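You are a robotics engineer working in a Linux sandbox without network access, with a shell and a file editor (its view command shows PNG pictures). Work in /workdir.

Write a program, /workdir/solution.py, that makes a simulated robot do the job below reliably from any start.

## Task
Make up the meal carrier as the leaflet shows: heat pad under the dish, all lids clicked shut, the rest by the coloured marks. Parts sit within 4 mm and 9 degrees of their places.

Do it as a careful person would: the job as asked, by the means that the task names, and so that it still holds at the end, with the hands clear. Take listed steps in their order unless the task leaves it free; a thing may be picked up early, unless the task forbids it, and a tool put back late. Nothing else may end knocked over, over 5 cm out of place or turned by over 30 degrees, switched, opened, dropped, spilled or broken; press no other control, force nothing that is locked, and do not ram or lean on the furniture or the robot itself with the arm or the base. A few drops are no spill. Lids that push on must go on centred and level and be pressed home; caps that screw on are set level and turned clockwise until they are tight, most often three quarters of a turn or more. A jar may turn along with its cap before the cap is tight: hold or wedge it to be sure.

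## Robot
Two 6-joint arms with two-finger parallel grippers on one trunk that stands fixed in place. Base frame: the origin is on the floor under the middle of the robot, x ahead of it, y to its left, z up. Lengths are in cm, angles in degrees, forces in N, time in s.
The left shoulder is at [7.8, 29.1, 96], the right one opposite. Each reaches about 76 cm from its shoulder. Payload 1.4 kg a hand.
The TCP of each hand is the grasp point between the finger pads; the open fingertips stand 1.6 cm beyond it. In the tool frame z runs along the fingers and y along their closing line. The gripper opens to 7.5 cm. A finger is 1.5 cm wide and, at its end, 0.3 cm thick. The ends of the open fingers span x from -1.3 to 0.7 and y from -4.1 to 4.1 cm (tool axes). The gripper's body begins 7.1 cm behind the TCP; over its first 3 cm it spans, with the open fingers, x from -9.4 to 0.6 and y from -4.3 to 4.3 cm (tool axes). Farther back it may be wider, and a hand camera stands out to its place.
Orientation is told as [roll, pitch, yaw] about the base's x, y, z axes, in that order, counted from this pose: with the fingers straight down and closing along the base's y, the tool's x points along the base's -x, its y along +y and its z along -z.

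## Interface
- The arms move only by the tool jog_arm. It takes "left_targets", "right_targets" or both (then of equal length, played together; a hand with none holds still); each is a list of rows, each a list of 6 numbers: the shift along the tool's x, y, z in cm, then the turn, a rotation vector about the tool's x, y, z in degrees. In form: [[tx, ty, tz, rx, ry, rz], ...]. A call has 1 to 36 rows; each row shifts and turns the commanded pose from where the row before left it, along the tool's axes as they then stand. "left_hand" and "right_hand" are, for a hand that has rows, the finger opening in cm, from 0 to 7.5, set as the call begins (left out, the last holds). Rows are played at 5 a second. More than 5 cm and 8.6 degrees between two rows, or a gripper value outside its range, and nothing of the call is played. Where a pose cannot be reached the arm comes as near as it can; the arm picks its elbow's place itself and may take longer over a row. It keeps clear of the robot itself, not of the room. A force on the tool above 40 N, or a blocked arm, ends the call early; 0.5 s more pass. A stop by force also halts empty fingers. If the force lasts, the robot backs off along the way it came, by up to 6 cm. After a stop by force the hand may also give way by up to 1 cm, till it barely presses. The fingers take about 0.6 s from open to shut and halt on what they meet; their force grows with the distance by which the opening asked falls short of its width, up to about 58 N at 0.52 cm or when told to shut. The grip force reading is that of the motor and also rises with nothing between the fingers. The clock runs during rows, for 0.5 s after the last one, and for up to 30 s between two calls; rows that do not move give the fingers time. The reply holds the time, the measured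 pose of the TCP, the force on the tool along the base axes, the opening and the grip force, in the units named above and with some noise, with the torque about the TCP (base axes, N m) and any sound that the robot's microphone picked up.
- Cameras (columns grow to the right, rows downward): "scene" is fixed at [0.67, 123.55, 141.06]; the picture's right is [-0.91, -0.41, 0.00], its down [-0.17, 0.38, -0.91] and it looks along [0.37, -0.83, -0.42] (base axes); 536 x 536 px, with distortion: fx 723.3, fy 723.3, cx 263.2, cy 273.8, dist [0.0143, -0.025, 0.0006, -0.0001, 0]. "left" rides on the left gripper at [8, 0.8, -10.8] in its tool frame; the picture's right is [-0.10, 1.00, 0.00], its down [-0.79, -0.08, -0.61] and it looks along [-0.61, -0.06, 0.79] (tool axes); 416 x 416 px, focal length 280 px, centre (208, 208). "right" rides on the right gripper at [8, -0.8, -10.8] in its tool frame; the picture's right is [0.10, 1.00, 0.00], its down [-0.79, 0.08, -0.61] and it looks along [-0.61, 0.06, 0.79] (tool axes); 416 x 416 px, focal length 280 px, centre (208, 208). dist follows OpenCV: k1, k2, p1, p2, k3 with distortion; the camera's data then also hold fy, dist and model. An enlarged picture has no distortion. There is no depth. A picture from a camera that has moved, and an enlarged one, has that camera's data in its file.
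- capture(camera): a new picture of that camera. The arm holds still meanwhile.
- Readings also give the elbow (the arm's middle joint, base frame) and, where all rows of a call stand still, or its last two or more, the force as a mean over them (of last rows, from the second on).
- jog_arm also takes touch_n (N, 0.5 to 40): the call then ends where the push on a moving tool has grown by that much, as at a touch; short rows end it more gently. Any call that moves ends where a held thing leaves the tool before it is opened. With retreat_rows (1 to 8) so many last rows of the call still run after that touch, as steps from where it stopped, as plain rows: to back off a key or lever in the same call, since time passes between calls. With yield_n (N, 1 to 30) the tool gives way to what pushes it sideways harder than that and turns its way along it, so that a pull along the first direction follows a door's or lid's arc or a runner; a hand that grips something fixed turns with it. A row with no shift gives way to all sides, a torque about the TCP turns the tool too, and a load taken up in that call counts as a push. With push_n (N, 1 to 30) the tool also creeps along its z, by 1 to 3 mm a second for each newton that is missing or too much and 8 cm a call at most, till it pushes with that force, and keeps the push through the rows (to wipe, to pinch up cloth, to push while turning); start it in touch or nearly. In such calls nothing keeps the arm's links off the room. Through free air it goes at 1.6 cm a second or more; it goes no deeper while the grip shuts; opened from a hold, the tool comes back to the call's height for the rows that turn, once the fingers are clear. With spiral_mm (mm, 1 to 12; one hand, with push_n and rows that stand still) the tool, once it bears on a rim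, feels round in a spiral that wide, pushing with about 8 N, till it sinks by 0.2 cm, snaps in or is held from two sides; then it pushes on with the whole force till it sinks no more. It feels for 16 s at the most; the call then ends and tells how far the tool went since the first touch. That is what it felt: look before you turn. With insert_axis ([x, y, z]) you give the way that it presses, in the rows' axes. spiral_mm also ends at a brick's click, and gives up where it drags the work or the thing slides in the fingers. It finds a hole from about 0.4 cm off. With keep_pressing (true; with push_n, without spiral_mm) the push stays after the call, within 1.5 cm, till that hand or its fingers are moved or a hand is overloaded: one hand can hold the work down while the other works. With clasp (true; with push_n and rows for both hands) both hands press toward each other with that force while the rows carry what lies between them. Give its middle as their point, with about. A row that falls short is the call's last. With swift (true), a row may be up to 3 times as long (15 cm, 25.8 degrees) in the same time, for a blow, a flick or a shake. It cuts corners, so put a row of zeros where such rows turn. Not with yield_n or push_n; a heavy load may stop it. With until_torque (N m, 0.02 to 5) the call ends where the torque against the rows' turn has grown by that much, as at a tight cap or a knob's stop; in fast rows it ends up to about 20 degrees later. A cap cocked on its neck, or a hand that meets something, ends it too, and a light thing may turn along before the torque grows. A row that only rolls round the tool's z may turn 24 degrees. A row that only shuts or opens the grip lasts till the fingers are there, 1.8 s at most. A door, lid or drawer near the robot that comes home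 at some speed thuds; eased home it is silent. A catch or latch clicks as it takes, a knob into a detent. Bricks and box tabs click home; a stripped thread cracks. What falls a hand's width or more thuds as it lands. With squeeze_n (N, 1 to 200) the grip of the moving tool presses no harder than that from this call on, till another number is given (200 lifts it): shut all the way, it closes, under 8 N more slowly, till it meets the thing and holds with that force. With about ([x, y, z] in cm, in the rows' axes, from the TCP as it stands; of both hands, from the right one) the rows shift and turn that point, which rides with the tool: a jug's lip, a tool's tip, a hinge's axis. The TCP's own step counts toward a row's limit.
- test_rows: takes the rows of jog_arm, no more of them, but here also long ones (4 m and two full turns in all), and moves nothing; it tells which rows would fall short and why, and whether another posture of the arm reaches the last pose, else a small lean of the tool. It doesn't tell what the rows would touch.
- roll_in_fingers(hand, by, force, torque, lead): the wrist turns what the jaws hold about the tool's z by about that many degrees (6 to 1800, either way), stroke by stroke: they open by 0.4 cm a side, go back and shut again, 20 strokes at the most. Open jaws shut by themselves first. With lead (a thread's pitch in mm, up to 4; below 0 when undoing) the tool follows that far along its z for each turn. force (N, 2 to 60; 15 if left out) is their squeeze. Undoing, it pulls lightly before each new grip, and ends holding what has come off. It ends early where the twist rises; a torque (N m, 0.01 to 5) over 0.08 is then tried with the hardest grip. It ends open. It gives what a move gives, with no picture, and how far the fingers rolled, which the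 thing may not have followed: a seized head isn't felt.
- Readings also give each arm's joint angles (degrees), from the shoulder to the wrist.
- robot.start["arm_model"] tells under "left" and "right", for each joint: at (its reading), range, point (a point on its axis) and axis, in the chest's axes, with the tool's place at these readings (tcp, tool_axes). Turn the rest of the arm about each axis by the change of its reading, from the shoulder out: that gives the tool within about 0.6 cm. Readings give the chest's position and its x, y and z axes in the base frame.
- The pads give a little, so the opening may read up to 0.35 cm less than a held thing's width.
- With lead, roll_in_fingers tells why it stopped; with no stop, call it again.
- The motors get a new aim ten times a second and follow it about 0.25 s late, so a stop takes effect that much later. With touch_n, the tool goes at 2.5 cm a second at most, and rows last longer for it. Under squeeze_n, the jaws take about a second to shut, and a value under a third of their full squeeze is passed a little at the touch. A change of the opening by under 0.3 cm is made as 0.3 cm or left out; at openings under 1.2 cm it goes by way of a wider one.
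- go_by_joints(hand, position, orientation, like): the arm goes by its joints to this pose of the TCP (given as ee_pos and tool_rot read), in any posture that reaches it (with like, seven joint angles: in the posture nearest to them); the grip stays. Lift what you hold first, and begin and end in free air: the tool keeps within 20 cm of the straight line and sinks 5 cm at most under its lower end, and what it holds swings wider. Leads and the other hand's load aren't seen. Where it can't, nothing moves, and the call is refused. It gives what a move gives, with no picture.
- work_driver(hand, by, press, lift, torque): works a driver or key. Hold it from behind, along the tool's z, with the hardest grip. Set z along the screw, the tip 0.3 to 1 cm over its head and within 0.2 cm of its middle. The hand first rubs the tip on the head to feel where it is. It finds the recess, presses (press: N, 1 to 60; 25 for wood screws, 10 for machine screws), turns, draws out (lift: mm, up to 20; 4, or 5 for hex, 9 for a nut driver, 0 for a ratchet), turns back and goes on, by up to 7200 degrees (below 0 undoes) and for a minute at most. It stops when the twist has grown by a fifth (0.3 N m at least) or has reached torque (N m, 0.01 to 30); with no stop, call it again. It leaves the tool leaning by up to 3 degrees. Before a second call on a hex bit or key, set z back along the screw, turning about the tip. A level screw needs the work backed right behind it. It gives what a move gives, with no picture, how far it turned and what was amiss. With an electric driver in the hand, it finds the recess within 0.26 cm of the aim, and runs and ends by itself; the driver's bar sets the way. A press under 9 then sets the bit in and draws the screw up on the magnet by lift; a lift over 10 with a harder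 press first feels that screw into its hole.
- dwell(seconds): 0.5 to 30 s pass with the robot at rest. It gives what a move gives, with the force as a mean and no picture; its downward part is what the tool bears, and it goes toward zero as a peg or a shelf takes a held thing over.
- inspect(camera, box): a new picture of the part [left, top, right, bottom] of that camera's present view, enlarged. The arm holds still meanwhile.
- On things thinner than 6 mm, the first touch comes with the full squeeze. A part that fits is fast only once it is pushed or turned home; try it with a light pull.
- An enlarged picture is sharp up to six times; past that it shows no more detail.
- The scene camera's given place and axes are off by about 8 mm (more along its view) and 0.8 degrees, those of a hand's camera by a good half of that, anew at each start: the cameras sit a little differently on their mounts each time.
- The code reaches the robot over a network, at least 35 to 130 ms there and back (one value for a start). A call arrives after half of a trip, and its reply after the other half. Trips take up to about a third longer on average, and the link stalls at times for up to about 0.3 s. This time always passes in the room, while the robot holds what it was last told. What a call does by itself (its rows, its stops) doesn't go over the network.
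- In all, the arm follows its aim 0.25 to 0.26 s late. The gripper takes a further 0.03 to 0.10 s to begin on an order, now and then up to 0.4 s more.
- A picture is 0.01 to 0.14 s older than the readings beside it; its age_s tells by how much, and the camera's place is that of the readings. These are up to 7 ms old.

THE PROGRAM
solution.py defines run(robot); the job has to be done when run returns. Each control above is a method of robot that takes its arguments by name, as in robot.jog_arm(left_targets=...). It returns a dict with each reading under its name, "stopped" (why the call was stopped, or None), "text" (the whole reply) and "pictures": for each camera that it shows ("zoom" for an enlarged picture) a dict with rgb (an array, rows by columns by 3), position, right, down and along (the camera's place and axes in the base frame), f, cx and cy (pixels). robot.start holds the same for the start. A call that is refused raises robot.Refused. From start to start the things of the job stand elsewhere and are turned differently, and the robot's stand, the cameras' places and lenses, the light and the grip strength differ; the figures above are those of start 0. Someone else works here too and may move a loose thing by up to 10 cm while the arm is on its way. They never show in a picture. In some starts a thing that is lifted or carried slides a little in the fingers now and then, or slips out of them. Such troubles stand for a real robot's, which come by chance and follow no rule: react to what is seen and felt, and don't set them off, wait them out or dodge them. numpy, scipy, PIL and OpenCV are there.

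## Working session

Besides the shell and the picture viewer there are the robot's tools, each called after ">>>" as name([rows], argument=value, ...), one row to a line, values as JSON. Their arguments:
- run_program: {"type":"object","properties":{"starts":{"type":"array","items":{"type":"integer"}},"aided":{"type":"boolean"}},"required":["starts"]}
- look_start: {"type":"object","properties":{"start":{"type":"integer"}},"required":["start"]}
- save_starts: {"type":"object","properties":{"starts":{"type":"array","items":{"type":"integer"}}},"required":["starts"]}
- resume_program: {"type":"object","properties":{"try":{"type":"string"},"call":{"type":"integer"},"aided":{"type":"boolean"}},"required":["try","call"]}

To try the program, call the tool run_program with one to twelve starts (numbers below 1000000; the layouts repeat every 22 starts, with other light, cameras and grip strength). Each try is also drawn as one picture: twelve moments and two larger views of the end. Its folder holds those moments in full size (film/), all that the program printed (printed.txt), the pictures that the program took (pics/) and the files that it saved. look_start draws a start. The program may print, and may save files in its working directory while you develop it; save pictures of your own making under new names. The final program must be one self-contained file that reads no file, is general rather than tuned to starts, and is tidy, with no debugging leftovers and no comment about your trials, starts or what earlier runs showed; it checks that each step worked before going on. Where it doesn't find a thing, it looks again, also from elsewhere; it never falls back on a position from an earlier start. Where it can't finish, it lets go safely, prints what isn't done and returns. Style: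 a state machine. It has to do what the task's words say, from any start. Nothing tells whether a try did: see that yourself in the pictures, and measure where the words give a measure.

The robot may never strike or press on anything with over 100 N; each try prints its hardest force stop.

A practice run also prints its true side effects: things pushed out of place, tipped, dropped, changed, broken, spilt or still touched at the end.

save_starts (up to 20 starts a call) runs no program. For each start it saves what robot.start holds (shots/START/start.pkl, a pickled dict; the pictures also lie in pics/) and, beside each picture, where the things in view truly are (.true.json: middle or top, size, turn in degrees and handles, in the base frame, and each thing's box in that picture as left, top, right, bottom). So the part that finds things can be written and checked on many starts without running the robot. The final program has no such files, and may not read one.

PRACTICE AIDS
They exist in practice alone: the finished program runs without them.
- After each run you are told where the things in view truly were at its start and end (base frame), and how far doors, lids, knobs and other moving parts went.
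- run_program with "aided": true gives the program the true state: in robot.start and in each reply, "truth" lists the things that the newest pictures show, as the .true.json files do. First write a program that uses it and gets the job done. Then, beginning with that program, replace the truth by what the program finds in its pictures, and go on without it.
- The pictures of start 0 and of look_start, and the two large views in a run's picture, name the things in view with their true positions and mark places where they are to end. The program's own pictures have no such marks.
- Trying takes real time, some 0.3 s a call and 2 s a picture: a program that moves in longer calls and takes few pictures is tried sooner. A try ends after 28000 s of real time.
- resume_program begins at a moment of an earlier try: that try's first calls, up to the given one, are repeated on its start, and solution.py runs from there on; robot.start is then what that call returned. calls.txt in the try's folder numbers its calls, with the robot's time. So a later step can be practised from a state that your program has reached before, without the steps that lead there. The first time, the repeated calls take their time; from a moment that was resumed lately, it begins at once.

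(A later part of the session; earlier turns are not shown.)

View /workdir/pics/m.png

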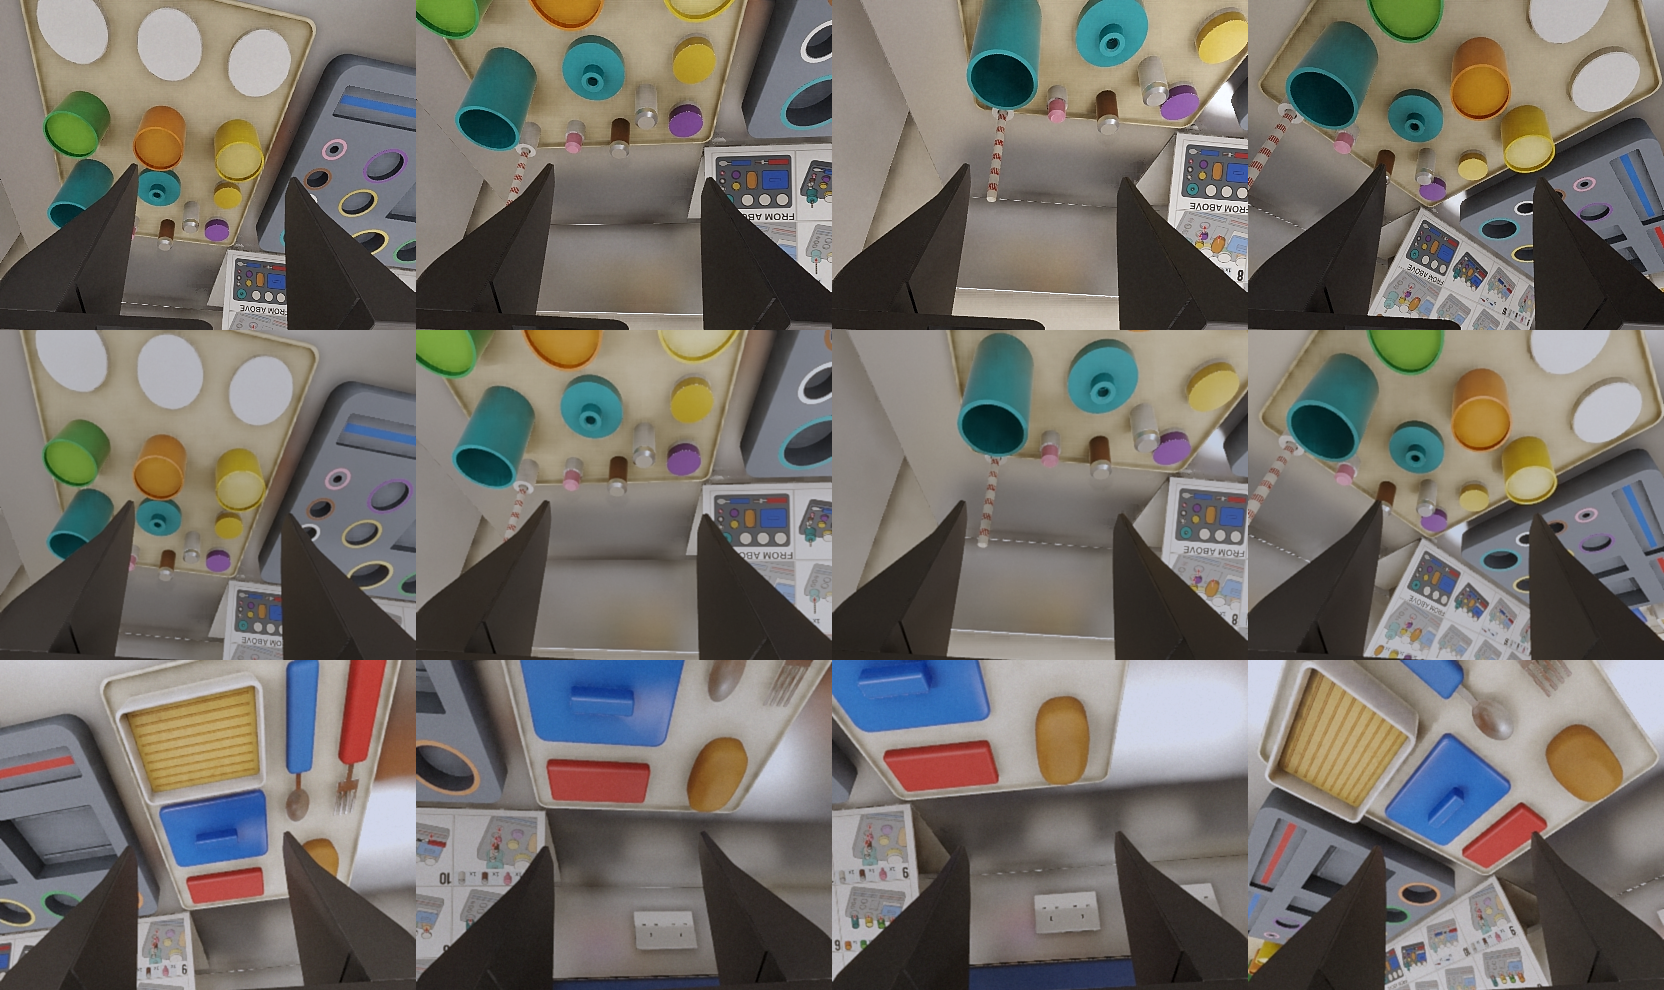

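```bash
cd /workdir; wc -l src/*.py; cat src/a_head.py src/b_shapes.py
```

```text
   71 src/a_head.py
  280 src/b_shapes.py
  242 src/c_vision.py
   83 src/d_kin.py
  116 src/e_joints.py
  144 src/f_arm.py
  120 src/g_plan.py
   73 src/h_world.py
 1129 total
"""Makes up the meal carrier as its leaflet shows.

Lengths are in cm and angles in degrees. Poses are 4 x 4 matrices. The world
frame is the carrier's: origin in the middle of its top, x away from the robot,
y to the left, z up.
"""
import copy
import math
from functools import cached_property, lru_cache

import cv2
import numpy as np
from scipy.ndimage import gaussian_filter1d
from scipy.spatial.transform import Rotation


# ---------------------------------------------------------------- poses

def shift(x=0.0, y=0.0, z=0.0):
    pose = np.eye(4)
    pose[:3, 3] = x, y, z
    return pose


def turn(axis, degrees):
    i, j = {"x": (1, 2), "y": (2, 0), "z": (0, 1)}[axis]
    cos, sin = math.cos(math.radians(degrees)), math.sin(math.radians(degrees))
    pose = np.eye(4)
    pose[i, i], pose[i, j], pose[j, i], pose[j, j] = cos, -sin, sin, cos
    return pose


def inverse(pose):
    result = np.eye(4)
    result[:3, :3] = pose[:3, :3].T
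    result[:3, 3] = -pose[:3, :3].T @ pose[:3, 3]
    return result


def apply(pose, points):
    return np.asarray(points, float) @ pose[:3, :3].T + pose[:3, 3]


def nudged(pose, step):
    """The pose shifted by step[:3] and turned about its own origin by step[3:], in outer axes."""
    result = pose.copy()
    result[:3, :3] = cv2.Rodrigues(np.radians(np.asarray(step[3:], float)))[0] @ pose[:3, :3]
    result[:3, 3] += step[:3]
    return result


def difference(goal, pose):
    """The step for which nudged(pose, step) is the goal."""
    rotation = Rotation.from_matrix(goal[:3, :3] @ pose[:3, :3].T)
    return np.r_[goal[:3, 3] - pose[:3, 3], rotation.as_rotvec(degrees=True)]


def yaw_of(pose):
    return math.degrees(math.atan2(pose[1, 0], pose[0, 0]))


def lean_of(pose):
    return math.degrees(math.acos(min(1.0, pose[2, 2])))


def upright(pose, height):
    return shift(pose[0, 3], pose[1, 3], height) @ turn("z", yaw_of(pose))


FINGERS_DOWN = turn("y", 180)


# ---------------------------------------------------------------- shapes

def outline(half_x, half_y, radius, per_corner=12):
    """Points round a rounded rectangle, anticlockwise."""
    angle = (np.arange(4)[:, None] + np.linspace(0, 1, per_corner + 1)).ravel() * np.pi / 2
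    corner = np.repeat([[1, 1], [-1, 1], [-1, -1], [1, -1]], per_corner + 1, axis=0)
    return corner * [half_x - radius, half_y - radius] + radius * np.c_[np.cos(angle), np.sin(angle)]


def sample_loop(corners, spacing):
    """Evenly spaced points along a closed polygon, and its direction at each."""
    steps = np.roll(corners, -1, axis=0) - corners
    lengths = np.linalg.norm(steps, axis=1) + 1e-9
    ends = np.cumsum(lengths)
    count = int(np.clip(ends[-1] / spacing, 20, 110))
    along = (np.arange(count) + 0.5) * ends[-1] / count
    i = np.searchsorted(ends, along)
    directions = steps[i] / lengths[i, None]
    return corners[i] + directions * (along - ends[i] + lengths[i])[:, None], directions


class Solid:
    """A convex stack of rounded rectangles, each given as height, half sizes and corner radius."""

    def __init__(self, colour, layers, at=(0, 0), hollows=()):
        self.colour, self.at, self.hollows = colour, np.array(at, float), hollows
        self.layers = np.array(layers, float)
        self.corners = np.vstack([np.c_[outline(a, b, r) + at, np.full(52, z)] for z, a, b, r in layers])
        self.low, self.high = self.layers[0, 0], self.layers[-1, 0]
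        _, self.half_x, self.half_y, self.radius = self.layers[np.argmax(self.layers[:, 1])]
        self.middle = np.r_[self.at, (self.low + self.high) / 2]
        self.bound = np.linalg.norm(self.corners - self.middle, axis=1).max()

    def distance(self, points):
        local = np.abs(points - self.middle)
        x, y = local[..., 0] - self.half_x + self.radius, local[..., 1] - self.half_y + self.radius
        side = np.hypot(np.maximum(x, 0), np.maximum(y, 0)) + np.minimum(np.maximum(x, y), 0) - self.radius
        end = local[..., 2] - (self.high - self.low) / 2
        result = np.hypot(np.maximum(side, 0), np.maximum(end, 0)) + np.minimum(np.maximum(side, end), 0)
        for hollow in self.hollows:
            result = np.maximum(result, -hollow.distance(points))
        return result

    def hides(self, points, eye, margin):
        rays = eye - points
        lengths = np.linalg.norm(rays, axis=1)
        rays = rays / lengths[:, None]
        nearest = np.sum((self.middle - points) * rays, axis=1)
        close = np.linalg.norm(points + rays * nearest[:, None] - self.middle, axis=1) < self.bound + margin
        first = np.clip(nearest - self.bound, 0.25, lengths)[close]
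        last = np.clip(nearest + self.bound, 0.25, lengths)[close]
        along = first[:, None] + (last - first)[:, None] * np.linspace(0, 1, 32) ** 1.5
        result = np.zeros(len(points), bool)
        result[close] = self.distance(points[close, None] + rays[close, None] * along[..., None]).min(axis=1) < margin
        return result


def disc(colour, radius, low, high, bevel=0.0, at=(0, 0)):
    top = radius - bevel
    layers = [(low, radius, radius, radius), (high - bevel, radius, radius, radius), (high, top, top, top)]
    return Solid(colour, layers if bevel else layers[:2], at)


def cone(colour, bottom, top, low, high):
    return Solid(colour, [(low, bottom, bottom, bottom), (high, top, top, top)])


def block(colour, half_x, half_y, radius, low, high, rounding=0.0, at=(0, 0), hollows=()):
    layers = []
    for angle in np.radians([-90, -60, -30, 0, 0, 30, 60, 90] if rounding else [-90, 90]):
        lower = len(layers) < (4 if rounding else 1)
        inset = rounding * (1 - math.cos(angle))
        height = (low + rounding if lower else high - rounding) + rounding * math.sin(angle)
        layers.append((height, half_x - inset, half_y - inset, max(radius - inset, 0.01)))
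    return Solid(colour, layers, at, hollows)


class Loaf(Solid):
    """A solid that is rounded all over, and widest at a quarter of its height."""

    def __init__(self, colour, half_x, half_y, height):
        super().__init__(colour, [(0, half_x, half_y, half_y), (height, half_x, half_y, half_y)])
        around, up = np.meshgrid(np.radians(np.arange(0, 360, 9)), np.radians(np.arange(-85, 86, 10)))
        x, y, z = (np.sign(wave) * np.abs(wave) ** power
                   for wave, power in ((np.cos(around), 0.76), (np.sin(around), 0.76), (np.sin(up), 0.57)))
        girth = np.cos(up) ** 0.57
        z = height / 4 * (1 + z * np.where(z > 0, 2.85, 1))
        self.corners = np.c_[(half_x * girth * x).ravel(), (half_y * girth * y).ravel(), z.ravel()]


class Line:
    """A level closed line on a thing, with the colours within and without where they are known."""

    def __init__(self, half_x, half_y, radius, height, at=(0, 0), within=None, without=None):
        corners = np.c_[outline(half_x, half_y, radius) + at, np.full(52, height)]
        self.points, self.directions = sample_loop(corners, 0.35)
        self.change = np.zeros(3) if within is None else np.subtract(without, within)


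def ring(radius, height, at=(0, 0), within=None, without=None):
    return Line(radius, radius, radius, height, at, within, without)


class Thing:
    """Solids and lines with a pose. It looks the same after a turn by its period; 0 stands for round."""

    def __init__(self, name, solids, lines=(), period=0, tint=None):
        self.name, self.solids, self.lines, self.period = name, solids, lines, period
        self.height = max([solid.high for solid in solids], default=0)
        self.bound = max([np.linalg.norm(solid.corners, axis=1).max() for solid in solids], default=0)
        self.tint = tint or (solids[0] if solids else None)
        self.pose = None

    def distance(self, points):
        local = apply(inverse(self.pose), points)
        return np.min([solid.distance(local) for solid in self.solids], axis=0)


class Hold:
    """A way to take a part: how wide it is there, where the fingertips meet it, the hand's yaws on it,
    and how far along the part they may go when the place itself is out of reach."""

    def __init__(self, width, height, at=(0, 0), yaws=None, slide=0):
        self.width, self.height, self.at, self.yaws, self.slide = width, height, at, yaws, slide


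class Part(Thing):
    """A thing to be put in. Its seat is a pose on its host, and it goes in by `depth` to get there."""

    def __init__(self, name, solids, lines, holds, squeeze, period=0, tint=None):
        super().__init__(name, solids, lines, period, tint)
        self.holds, self.squeeze = holds, squeeze
        self.host = self.seat = self.depth = self.stand = None
        self.snaps = self.done = False

    def on(self, host, seat, depth, snaps=False):
        self.host, self.seat, self.depth, self.snaps = host, seat, depth, snaps
        return self

    def into(self, carrier, pocket=None, raised=0.0, yaw=0):
        _, at, *_, depth = {**ROUND_POCKETS, **OBLONG_POCKETS}[pocket or self.name]
        return self.on(carrier, shift(*at, raised - depth) @ turn("z", yaw), depth - raised)


GREY, DARK, WHITE = (118, 121, 130), (45, 46, 50), (215, 211, 206)
ORANGE, GREEN, YELLOW, TEAL = (195, 120, 42), (85, 150, 62), (195, 170, 55), (48, 135, 140)
GOLD, PURPLE, BROWN, PINK = (205, 178, 65), (135, 80, 160), (95, 60, 38), (205, 142, 165)
RED, BLUE, CRUST, PASTA = (185, 55, 50), (45, 88, 170), (165, 112, 55), (170, 132, 50)

# Round pockets: colour of the mark, place, radius of the hole, radii of the mark, depth.
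ROUND_POCKETS = {
    "soup pot": (ORANGE, (8.8, 13.5), 2.6, 2.6, 3.1, 2.2),
    "pea pot": (GREEN, (8.8, 5.3), 2.6, 2.6, 3.1, 2.2),
    "custard pot": (YELLOW, (8.8, -2.9), 2.6, 2.6, 3.1, 2.2),
    "cup": (TEAL, (8.8, -12.5), 2.6, 2.6, 3.1, 2.6),
    "butter": (GOLD, (1.8, -8.2), 1.9, 1.9, 2.3, 0.8),
    "jam": (PURPLE, (-3.8, -8.2), 1.9, 1.9, 2.3, 0.8),
    "salt": (WHITE, (3.0, -14.8), 1.2, 1.2, 1.6, 1.6),
    "pepper": (BROWN, (-0.8, -14.8), 1.2, 1.2, 1.6, 1.6),
    "peg": (PINK, (-4.8, -14.8), 0.45, 0.9, 1.3, 1.6),
}
# Oblong pockets: colour of the stripe on the floor, place, half sizes, depth.
OBLONG_POCKETS = {
    "dish": (None, (-1.0, 10.3), 4.4, 5.9, 3.0),
    "roll": (None, (-1.0, -0.7), 4.45, 2.7, 1.2),
    "fork": (RED, (-9.7, 8.8), 1.5, 8.1, 0.8),
    "spoon": (BLUE, (-9.7, -8.8), 1.5, 8.1, 0.8),
}
TABLE, TRAY_FLOOR = -3.6, -3.2


def make_carrier():
    hollows, lines = [], []
    for colour, at, hole, inner, outer, depth in ROUND_POCKETS.values():
        hollows.append(disc(None, hole, -depth, 5, at=at))
        lines += [ring(outer, 0, at, colour, GREY), ring(inner, 0, at, DARK if hole == inner else GREY, colour)]
    for stripe, at, half_x, half_y, depth in OBLONG_POCKETS.values():
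        hollows.append(block(None, half_x, half_y, 0.3, -depth, 5, at=at))
        lines.append(Line(half_x, half_y, 0.3, 0, at, DARK, GREY))
        if stripe:
            lines.append(Line(0.4, 7.5, 0.01, 0.03 - depth, at, stripe, GREY))
    x, y = OBLONG_POCKETS["dish"][1]
    ribs = [block(None, 0.17, 5.15, 0.01, -3, -2.6, at=(x + side, y)) for side in (-2.93, 2.93)]
    carrier = Thing("carrier", [block(None, 13, 18, 1.5, TABLE, 0, hollows=hollows)] + ribs, lines)
    carrier.pose = np.eye(4)
    return carrier


def make_leaflet():
    """The room that is kept free for the leaflet, which leans back behind the carrier."""
    leaflet = Thing("leaflet", [block(None, 2, 21.5, 0.01, 0, 30, at=(2, 0))])
    leaflet.pose = shift(17.6, 0, TABLE) @ turn("y", 17)
    return leaflet


def make_tray():
    body = block(None, 15.55, 12.5, 1.0, 0, 1.0, hollows=[block(None, 15.2, 12.15, 0.7, TRAY_FLOOR - TABLE, 5)])
    return Thing("tray", [body], [Line(15.5, 12.45, 1.0, 1.0), Line(15.2, 12.15, 0.7, 0.8)], 180)


def make_pot(name, colour, height, inner, grip_height):
    return Part(name, [cone(colour, 2.42, 2.5, 0, height)], [ring(2.5, height), ring(inner, height)],
                [Hold(5, grip_height)], 20, tint=disc(colour, 2.4, 0, height - 2))


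def make_portion(name, colour):
    return Part(name, [cone(colour, 1.75, 1.8, 0.7, 1.9), cone(WHITE, 1.7, 1.75, 0, 0.7)], [ring(1.8, 1.9)],
                [Hold(3.6, 1.0)], 10)


def make_shaker(name, colour):
    return Part(name, [disc(colour, 1.06, 0, 3.55), disc(WHITE, 1.1, 3.55, 4.5, 0.3)], [ring(0.8, 4.5)],
                [Hold(2.2, 2.3)], 20)


def make_cutlery(name, colour):
    solids = [block(colour, 4.65, 1.2, 0.55, 0, 2, 0.53, at=(-3.1, 0)), block(None, 3.1, 1.3, 1.0, 0.6, 1.4, at=(4.7, 0))]
    return Part(name, solids, [], [Hold(2.4, 0.95, (-2.3, 0), (0, 180))], 30, 360)


def make_parts(carrier):
    """The parts in the order of the leaflet."""
    pad = Part("heat pad", [block(RED, 2.5, 5.4, 0.53, 0, 1.6, 0.5)], [], [Hold(5, 0.5, yaws=(90,), slide=2.5)], 15, 180)
    pad.into(carrier, "dish")
    walls = [Hold(0.26, 3.0, (4.12, 0), (-90, 90)), Hold(0.26, 3.0, (0, 5.62), (0, 180))]
    dish = Part("dish", [block(WHITE, 4.25, 5.75, 0.75, 0, 4.6, hollows=[block(None, 3.99, 5.49, 0.5, 2.6, 9)])],
                [Line(4.25, 5.75, 0.75, 4.6), Line(3.99, 5.49, 0.5, 4.6)], walls, 40, 180, block(PASTA, 3, 4.2, 1, 2.6, 3.4))
    dish.into(carrier, raised=pad.height)
    cover = Part("dish lid", [block(BLUE, 4.62, 6.11, 1.0, 0, 1.16, 0.45), block(WHITE, 0.6, 2.4, 0.1, 1.16, 2.83)],
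                 [Line(0.6, 2.4, 0.1, 2.83)], [Hold(1.2, 1.4, yaws=(90,))], 40, 180)
    cover.on(dish, shift(z=dish.height - 0.85), 0.85, True)
    cup = make_pot("cup", TEAL, 8, 2.2, 5.0).into(carrier)
    pots = [make_pot(name, ROUND_POCKETS[name][0], 5, 2.3, 2.7).into(carrier)
            for name in ("custard pot", "pea pot", "soup pot")]
    spout = Part("cup lid", [disc(TEAL, 2.9, 0, 1.14), disc(WHITE, 1.0, 1.14, 2.33)],
                 [ring(2.9, 1.14), ring(1.0, 2.33), ring(0.44, 2.33)], [Hold(5.8, 0.2)], 30)
    spout.on(cup, shift(z=cup.height - 0.85), 0.85, True)
    lids = [Part("snap lid", [disc(WHITE, 2.95, 0, 1.1, 0.12)], [ring(2.9, 1.05)], [Hold(5.9, 0.2)], 30)
            .on(pot, shift(z=pot.height - 0.85), 0.85, True) for pot in pots]
    straw = Part("straw", [disc(WHITE, 0.4, 0, 13.5)], [], [Hold(0.8, 10.2)], 8).on(spout, shift(z=-6.85), 9.18)
    straw.stand = Thing("holder", [disc(WHITE, 1.1, 0, 3.5)], [ring(1.1, 3.5)])
    roll = Part("roll", [Loaf(CRUST, 4.25, 2.5, 4)], [], [Hold(5, 1.4, yaws=(0,))], 4, 180).into(carrier)
    peg = Part("peg", [disc(PINK, 0.88, 1.6, 3.4, 0.1), disc(PINK, 0.4, 0, 1.6)], [], [Hold(1.8, 1.9)], 25).into(carrier)
    peg.stand = Thing("holder", [disc(WHITE, 1.1, -0.2, 1.6)])
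    return [pad, dish, cover, cup, *pots, spout, *lids, straw,
            make_portion("jam", PURPLE).into(carrier), make_portion("butter", GOLD).into(carrier), roll,
            peg, make_shaker("pepper", BROWN).into(carrier), make_shaker("salt", WHITE).into(carrier),
            make_cutlery("spoon", BLUE).into(carrier, yaw=-90), make_cutlery("fork", RED).into(carrier, yaw=-90)]


# The outline that a hand's camera sees of a finger, y counted from its pad.
FINGER_OUTLINE = np.array([[0.76, 2.1, -4.7], [0.66, 0.73, -1.15], [0.66, 0.24, 1.59],
                           [0.54, 0.02, 1.62], [-0.63, -0.04, 1.4], [-4.37, 0.17, -2.8]])
# Cuts across a finger: z, from x to x, thickness.
FINGER_CUTS = np.array([[1.6, -0.7, 0.66, 0.28], [-1.15, -3.0, 0.7, 0.75], [-4.7, -6.1, 0.8, 2.15], [-6.9, -9.9, 0.8, 2.5]])
OPEN = 7.5


def finger_pieces(width):
    """The corners of convex pieces that cover both fingers and their rail, in the tool frame."""
    pieces = [np.array([(x, y, z) for x in (-9.9, 0.9) for y in (-6.5, 6.5) for z in (-6.8, -9)])]
    for side in (1, -1):
        for cuts in zip(FINGER_CUTS, FINGER_CUTS[1:]):
            pieces.append(np.array([(x, side * (width / 2 + y), z) for z, back, front, thick in cuts
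                                    for x in (back, front) for y in (0, thick)]))
    return pieces


def make_fingers():
    lines = []
    for side in (1, -1):
        corners = (FINGER_OUTLINE + (0, OPEN / 2, 0)) * (1, side, 1)
        for start, end, count in zip(corners, corners[1:], (24, 20, 3, 3, 24)):
            line = ring(1, 0, within=DARK, without=GREY)
            line.points = np.linspace(start, end, count + 4)[2:-2]
            line.directions = np.tile(side * (end - start) / np.linalg.norm(end - start), (count, 1))
            lines.append(line)
    return Thing("fingers", [], lines)
```

```bash
cd /workdir; cat src/c_vision.py src/d_kin.py
```

```text
# ---------------------------------------------------------------- seeing

def chroma(rgb):
    """Two numbers for a colour that do not change with the shading."""
    log = np.log(np.asarray(rgb, np.float32) + 12)
    return np.stack([(log[..., 0] - log[..., 1]) * 0.707, (log[..., 0] + log[..., 1] - 2 * log[..., 2]) * 0.408], -1)


def look_up(image, pixels):
    flat = np.asarray(pixels, np.float32).reshape(-1, 2)
    padded = np.zeros((-(-len(flat) // 512) * 512 or 512, 2), np.float32)
    padded[:len(flat)] = flat
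    values = cv2.remap(image, padded.reshape(-1, 512, 2), None, cv2.INTER_LINEAR)
    return values.reshape(len(padded), -1)[:len(flat)].reshape(pixels.shape[:-1] + image.shape[2:])


class View:
    """A picture with its camera's pose; `free` is 1 where the robot's own hand is not in the way."""

    def __init__(self, picture, pose, balance):
        self.rgb = picture["rgb"].astype(np.float32) * np.float32(balance)
        self.pose, self.focal = pose, picture["f"]
        self.centre = np.array([picture["cx"], picture["cy"]]) - 0.5
        self.free = np.zeros(self.rgb.shape[:2], np.float32)
        self.free[4:-4, 4:-4] = 1
        self.chroma = chroma(cv2.GaussianBlur(self.rgb, (0, 0), 0.8))

    @cached_property
    def grain(self):
        """Near an edge, the unit vector at twice the angle of its normal; elsewhere about zero."""
        log = np.log(self.rgb + 25)
        fine, wide = cv2.GaussianBlur(log, (0, 0), 0.9), cv2.GaussianBlur(log, (0, 0), 3)
        dx, dy = (cv2.Sobel(fine - 0.7 * wide, cv2.CV_32F, *order) / 8 for order in ((1, 0), (0, 1)))
        xx, yy, xy = (np.sum(product, axis=2) for product in (dx * dx, dy * dy, dx * dy))
        grain = np.dstack([xx - yy, 2 * xy]) / (xx + yy + 0.0008)[..., None]
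        return cv2.GaussianBlur(grain, (0, 0), 1.6)

    def likeness(self, colour):
        """How well each pixel has the colour, from 0 to 1."""
        hue = chroma(colour)
        size = np.linalg.norm(hue)
        if size < 0.1:
            bright = np.clip(self.rgb.mean(axis=2) / 40 - 1.8, 0, 1)
            return bright * np.exp(-0.5 * np.sum((self.chroma - hue) ** 2, axis=2) / 0.08 ** 2)
        along, across = self.chroma @ hue / size ** 2, self.chroma @ (hue[::-1] * np.float32([-1, 1])) / size ** 2
        angle = np.arctan2(across, along) / (0.14 + 0.045 / size)
        return np.clip(3.3 * along - 1.2, 0, 1) * np.clip(5 - 2 * along, 0, 1) * np.exp(-0.5 * angle ** 2)

    def project(self, points):
        local = (points - self.pose[:3, 3]) @ self.pose[:3, :3]
        return self.centre + self.focal * local[..., :2] / np.maximum(local[..., 2:], 0.5)

    def cover(self, corners, border=7):
        hull = cv2.convexHull(np.clip(self.project(corners), -3000, 3000).round().astype(np.int32))
        cv2.fillConvexPoly(self.free, hull, 0)
        cv2.polylines(self.free, [hull], True, 0, border)


class Edges:
    """Points on the edges that a view should show of a thing, in the thing's own frame."""

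    def __init__(self, thing, pose, view, others=()):
        points, directions, changes, hues, owners = [], [], [], [], []

        def add(where, way, change, hue, owner):
            for column, value in zip((points, directions, changes, hues), (where, way, change, hue)):
                column.append(np.broadcast_to(value, (len(where), len(np.atleast_2d(value)[0]))))
            owners.append(np.full(len(where), owner))

        for number, solid in enumerate(thing.solids):
            if solid.colour is not None:
                hull = cv2.convexHull(view.project(apply(pose, solid.corners)).astype(np.float32),
                                      clockwise=True, returnPoints=False).ravel()
                hue = chroma(solid.colour)
                add(*sample_loop(solid.corners[hull], 0.3), np.zeros(3), hue * (np.linalg.norm(hue) > 0.2), number)
        for line in thing.lines:
            add(line.points, line.directions, line.change, np.zeros(2), -1)
        self.points, self.directions, self.changes, self.hues = map(np.vstack, (points, directions, changes, hues))
        owners = np.concatenate(owners)
        world, eye = apply(pose, self.points), view.pose[:3, 3]
        seen = look_up(view.free, view.project(world)) > 0.9
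        for number, solid in enumerate(thing.solids):
            test = seen & (owners != number)
            seen[test] = ~solid.hides(self.points[test], apply(inverse(pose), eye), -0.03)
        for other in (other for other in others if other is not thing):
            back = inverse(other.pose)
            for solid in other.solids if seen.any() else ():
                margin = 0.0 if solid.hollows else 0.12
                seen[seen] = ~solid.hides(apply(back, world[seen]), apply(back, eye), margin)
        self.share = seen.mean()
        self.points, self.directions = self.points[seen], self.directions[seen]
        self.changes, self.hues = self.changes[seen], self.hues[seen]

    def pixels(self, pose, view):
        """Where the points fall in the picture, and the outward normals there."""
        pixels = view.project(apply(pose, self.points))
        along = view.project(apply(pose, self.points + 0.01 * self.directions)) - pixels
        return pixels, along[:, ::-1] * [-1, 1] / (np.linalg.norm(along, axis=1, keepdims=True) + 1e-9)

    def measure(self, pose, view, reach):
        """For each point, how many pixels farther out the picture's edge lies, and whether there is one."""
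        pixels, normals = self.pixels(pose, view)
        offsets = np.arange(-reach - 3, reach + 3.01, 0.5)
        probes = pixels[:, None] + offsets[:, None] * normals[:, None]
        slope = gaussian_filter1d(look_up(view.rgb, probes), 1.3, axis=1, order=1, mode="nearest") * 2
        strength = np.linalg.norm(slope, axis=2) + 1e-6
        known = np.linalg.norm(self.changes, axis=1, keepdims=True)
        agreement = np.einsum("nsc,nc->ns", slope, self.changes / (known + 1e-9)) / strength
        weight = np.where(known > 0, np.clip(2.5 * agreement - 0.75, 0, 1), 1)
        tint = np.einsum("nsc,nc->ns", look_up(view.chroma, probes), self.hues)
        fall = (np.roll(tint, 4, axis=1) - np.roll(tint, -4, axis=1)) / (np.sum(self.hues ** 2, axis=1)[:, None] + 1e-9)
        weight = weight * np.where(self.hues.any(axis=1)[:, None], np.clip(0.1 + 3 * fall, 0.05, 1), 1)
        peak = (strength > np.roll(strength, 1, axis=1)) & (strength >= np.roll(strength, -1, axis=1))
        merit = peak * (np.abs(offsets) <= reach) * weight * strength ** 2 / (strength ** 2 + 80)
        merit *= look_up(view.free, probes) > 0.9
        best = np.argmax(merit * np.exp(-0.5 * (offsets / reach) ** 2), axis=1).clip(1, len(offsets) - 2)
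        rows = np.arange(len(best))
        before, top, after = (strength[rows, best + k] for k in (-1, 0, 1))
        found = offsets[best] + 0.25 * np.clip((before - after) / np.minimum(before - 2 * top + after, -1e-6), -1, 1)
        return found, merit[rows, best] > 0.1


class Fit:
    """Refines a thing's pose by its edges in some views, from a guess with the given covariance."""

    def __init__(self, thing, guess, covariance, views, others=(), reaches=(5, 3, 2, 2), start=None):
        prior = np.linalg.inv(covariance)
        self.pose = guess if start is None else start
        for number, reach in enumerate(reaches):
            if number % 2 == 0:
                edges = [Edges(thing, self.pose, view, others) for view in views]
            rows, misses, count = [np.zeros((0, 6))], [np.zeros(0)], 0
            for edge, view in zip(edges, views):
                if len(edge.points):
                    found, good = edge.measure(self.pose, view, reach)
                    rows.append(self.gradient(edge, view)[good])
                    misses.append(found[good])
                    count += len(good)
            rows, misses = np.vstack(rows), np.concatenate(misses)
            step, pull = np.zeros(6), prior @ difference(guess, self.pose)
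            for scale in (0.5, 0.3, 0.2, 0.2):
                weight = 1 / (1 + ((misses - rows @ step) / (scale * reach)) ** 2)
                information = prior + rows.T @ (rows * weight[:, None]) / 0.8 ** 2
                step = np.linalg.solve(information, rows.T @ (misses * weight) / 0.8 ** 2 + pull)
            self.pose = nudged(self.pose, step)
        self.covariance = np.linalg.inv(information)
        self.count, self.hits = count, int(np.sum(np.abs(misses - rows @ step) < 0.8))
        self.quality = self.hits / max(count, 20)

    def gradient(self, edge, view):
        world = apply(self.pose, edge.points)
        pixels, normals = edge.pixels(self.pose, view)
        depth = (world - view.pose[:3, 3]) @ view.pose[:3, 2]
        local = np.c_[normals * view.focal, -np.sum(normals * (pixels - view.centre), axis=1)] / depth[:, None]
        push = local @ view.pose[:3, :3].T
        return np.c_[push, np.radians(np.cross(world - self.pose[:3, 3], push))]


def spread(*deviations):
    return np.diag(np.square(deviations))


def search_carrier(view, heights):
    """The carrier's rough pose: the level place at which its coloured marks match the picture best."""
    cells = 3
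    ahead = view.pose[:2, 3] + 22 * view.pose[:2, 2] / np.linalg.norm(view.pose[:2, 2])
    grid = np.mgrid[-36:36:1 / cells, -36:36:1 / cells].transpose(1, 2, 0) + ahead
    marks = []
    for yaw in range(-30, 31, 3):
        mark = np.zeros((38 * cells, 44 * cells, 2), np.float32)
        for colour, at, _, inner, outer, _ in ROUND_POCKETS.values():
            x, y = (apply(turn("z", yaw), (*at, 0))[:2] + (19, 22)) * cells * 16
            cv2.circle(mark, (int(y), int(x)), int((inner + outer) * cells * 8), chroma(colour).tolist(), 1, cv2.LINE_8, 4)
        marks.append((yaw, cv2.GaussianBlur(mark, (0, 0), 0.8)))
    best = (-1, None)
    for height in heights:
        pixels = view.project(np.dstack([grid, np.full(grid.shape[:2], height)]))
        flat = look_up(view.chroma, pixels)
        flat = flat - cv2.GaussianBlur(flat, (0, 0), 2.5)
        flat *= (look_up(view.free, pixels) / (np.linalg.norm(flat, axis=2) + 0.12))[..., None]
        for yaw, mark in marks:
            _, match, _, (column, row) = cv2.minMaxLoc(cv2.matchTemplate(flat, mark, cv2.TM_CCORR))
            if match > best[0]:
                best = (match, shift(*(grid[row, column] + (19, 22)), height) @ turn("z", yaw))
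    return best[1]



def tint_points(thing):
    """Points within the thing that show its colour from every side."""
    solid = thing.tint
    box = np.mgrid[-1:1:5j, -1:1:5j, -1:1:3j].reshape(3, -1).T
    points = solid.middle + box * [0.85 * solid.half_x, 0.85 * solid.half_y, 0.35 * (solid.high - solid.low)]
    return points[solid.distance(points) < -0.02][::2]


def search(thing, views, places, others=()):
    """The level poses, out of the places and all yaws, at which the views show the thing best, each with its score."""
    yaws = np.arange(-thing.period / 2, thing.period / 2, min(10, 40 / thing.bound)) if thing.period else [0]
    masks = []
    for view in views:
        masked = copy.copy(view)
        masked.free = view.free.copy()
        for other in others:
            for solid in other.solids:
                if solid.colour is not None:
                    masked.cover(apply(other.pose, solid.corners), 1)
        masks.append(masked.free)
    tinted = thing.tint.colour is not None
    maps = [np.dstack([view.likeness(thing.tint.colour) * mask if tinted else mask, mask, view.grain * mask[..., None]])
            for view, mask in zip(views, masks)]

    def colour_score(spots, points):
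        sums = sum(look_up(layers[..., :2], view.project(spots[:, None] + points)).mean(axis=1)
                   for view, layers in zip(views, maps))
        return sums[:, 0] / (sums[:, 1] + 0.15)

    def edge_score(spots, pose):
        sums, count = np.zeros((len(spots), 2)), 1
        for view, layers in zip(views, maps):
            edges = Edges(thing, pose, view)
            if len(edges.points):
                points, normals = apply(pose, edges.points)[::2] - pose[:3, 3], edges.pixels(pose, view)[1][::2]
                doubled = np.c_[normals[:, 0] ** 2 - normals[:, 1] ** 2, 2 * normals[:, 0] * normals[:, 1]]
                values = look_up(layers, view.project(spots[:, None] + points))
                sums += np.c_[np.einsum("snc,nc->s", values[..., 2:], doubled), values[..., 1].sum(axis=1)]
                count = max(count, len(points) / edges.share)
        return np.maximum(sums[:, 0], 0) / (sums[:, 1] + 0.4 * count)

    if tinted:
        places = places[colour_score(places, thing.tint.middle[None]) > 0.3]
    found = []
    for yaw in yaws:
        colours = colour_score(places, apply(turn("z", yaw), tint_points(thing))) if tinted else np.ones(len(places))
        spots, colours = places[colours > 0.35], colours[colours > 0.35]
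        _, blocks = np.unique(np.floor(spots / (7, 7, 0.2)), axis=0, return_inverse=True)
        for number in np.unique(blocks):
            inside = spots[blocks == number]
            scores = colours[blocks == number] * edge_score(inside, shift(*inside.mean(axis=0)) @ turn("z", yaw))
            found += [(scores[i], shift(*inside[i]) @ turn("z", yaw)) for i in np.argsort(-scores)[:1]]
    return sorted(found, key=lambda item: -item[0])

# ---------------------------------------------------------------- the arms

class Kinematics:
    """One arm in the robot's base frame.

    Its six angles are azimuth, shoulder, elbow, wrist pitch, wrist yaw and roll,
    counted alike for the left and the right arm.
    """
    MOVING = [0, 1, 3, 4, 5, 6]
    ZERO = np.array([0, 0, 0, 0, 90.0, 0])

    def __init__(self, model, chest):
        point = np.array(model["point"])[self.MOVING] + chest
        axis = np.array(model["axis"])[self.MOVING]
        side = np.sign(axis[0, 2])
        self.sign = np.array([side, 1, 1, 1, -side, side])
        self.low, self.high = np.sort([self.angles(r) for r in np.transpose(model["range"])], axis=0)
        self.shoulder = shift(point[0, 0], point[0, 1], point[1, 2])
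        self.offset = np.linalg.norm((point[1] - point[0])[:2])
        self.upper = np.linalg.norm(point[2] - point[1])
        self.fore = np.linalg.norm(point[3] - point[2])
        bend = math.acos((point[2] - point[1]) @ (point[3] - point[2]) / self.upper / self.fore)
        self.straight = self.angles(model["at"])[2] - math.degrees(bend)
        wrist = point[4] - axis[4] * ((point[4] - point[3]) @ axis[4])
        self.link = np.linalg.norm(wrist - point[3])
        self.tool = np.array(model["tool_axes"]) @ (np.array(model["tcp"]) + chest - wrist)

    def angles(self, reading):
        return self.sign * (np.array(reading)[self.MOVING] - self.ZERO)

    def reading(self, q):
        return np.insert(self.sign * q + self.ZERO, 2, 0).tolist()

    def forward(self, q):
        upper, fore = math.radians(q[1]), math.radians(q[1] + q[2] - self.straight)
        reach = self.offset + self.upper * math.sin(upper) + self.fore * math.sin(fore)
        height = self.upper * math.cos(upper) + self.fore * math.cos(fore)
        return (self.shoulder @ turn("z", q[0]) @ shift(reach, 0, height) @ turn("y", q[1] + q[2] + q[3] - 180)
                @ shift(z=-self.link) @ turn("x", q[4]) @ FINGERS_DOWN @ turn("z", q[5]) @ shift(*self.tool))

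    def backward(self, pose):
        """The angles for a pose of the TCP; a pose that is too far gives a straight elbow."""
        wrist = apply(pose, -self.tool) - self.shoulder[:3, 3]
        azimuth = math.degrees(math.atan2(wrist[1], wrist[0]))
        m = turn("z", -azimuth) @ pose @ FINGERS_DOWN
        pitch, yaw = math.atan2(m[0, 2], m[2, 2]), -math.asin(np.clip(m[1, 2], -1, 1))
        roll = -math.atan2(m[1, 0], m[1, 1])
        reach = math.hypot(wrist[0], wrist[1]) - self.offset + self.link * math.sin(pitch)
        height = wrist[2] + self.link * math.cos(pitch)
        cos = (reach ** 2 + height ** 2 - self.upper ** 2 - self.fore ** 2) / (2 * self.upper * self.fore)
        bend = math.acos(np.clip(cos, -1, 1))
        upper = math.atan2(reach, height) - math.atan2(self.fore * math.sin(bend), self.upper + self.fore * math.cos(bend))
        shoulder, elbow = math.degrees(upper), math.degrees(bend) + self.straight
        return np.array([azimuth, shoulder, elbow, 180 + math.degrees(pitch) - shoulder - elbow,
                         math.degrees(yaw), math.degrees(roll)])

    def margin(self, q):
        """How far the nearest joint is from its end, or the elbow from being straight."""
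        return min(np.min(q - self.low), np.min(self.high - q), q[2] - self.straight - 6)


def slopes(function, values):
    """How the pose that the function gives changes with each of its values."""
    pose = function(values)
    columns = []
    for step in np.eye(len(values)) * 1e-3:
        moved = function(values + step)
        spin = moved[:3, :3] @ pose[:3, :3].T
        columns.append(np.r_[moved[:3, 3] - pose[:3, 3], np.degrees([spin[2, 1], spin[0, 2], spin[1, 0]])])
    return np.transpose(columns) * 1e3


def read_pose(reply, hand):
    roll, pitch, yaw = reply[hand + "_tool_rot"]
    return shift(*reply[hand + "_ee_pos"]) @ turn("z", yaw) @ turn("y", pitch) @ turn("x", roll) @ FINGERS_DOWN


def camera_pose(picture):
    pose = shift(*picture["position"])
    pose[:3, :3] = Rotation.from_matrix(np.c_[picture["right"], picture["down"], picture["along"]]).as_matrix()
    return pose
```

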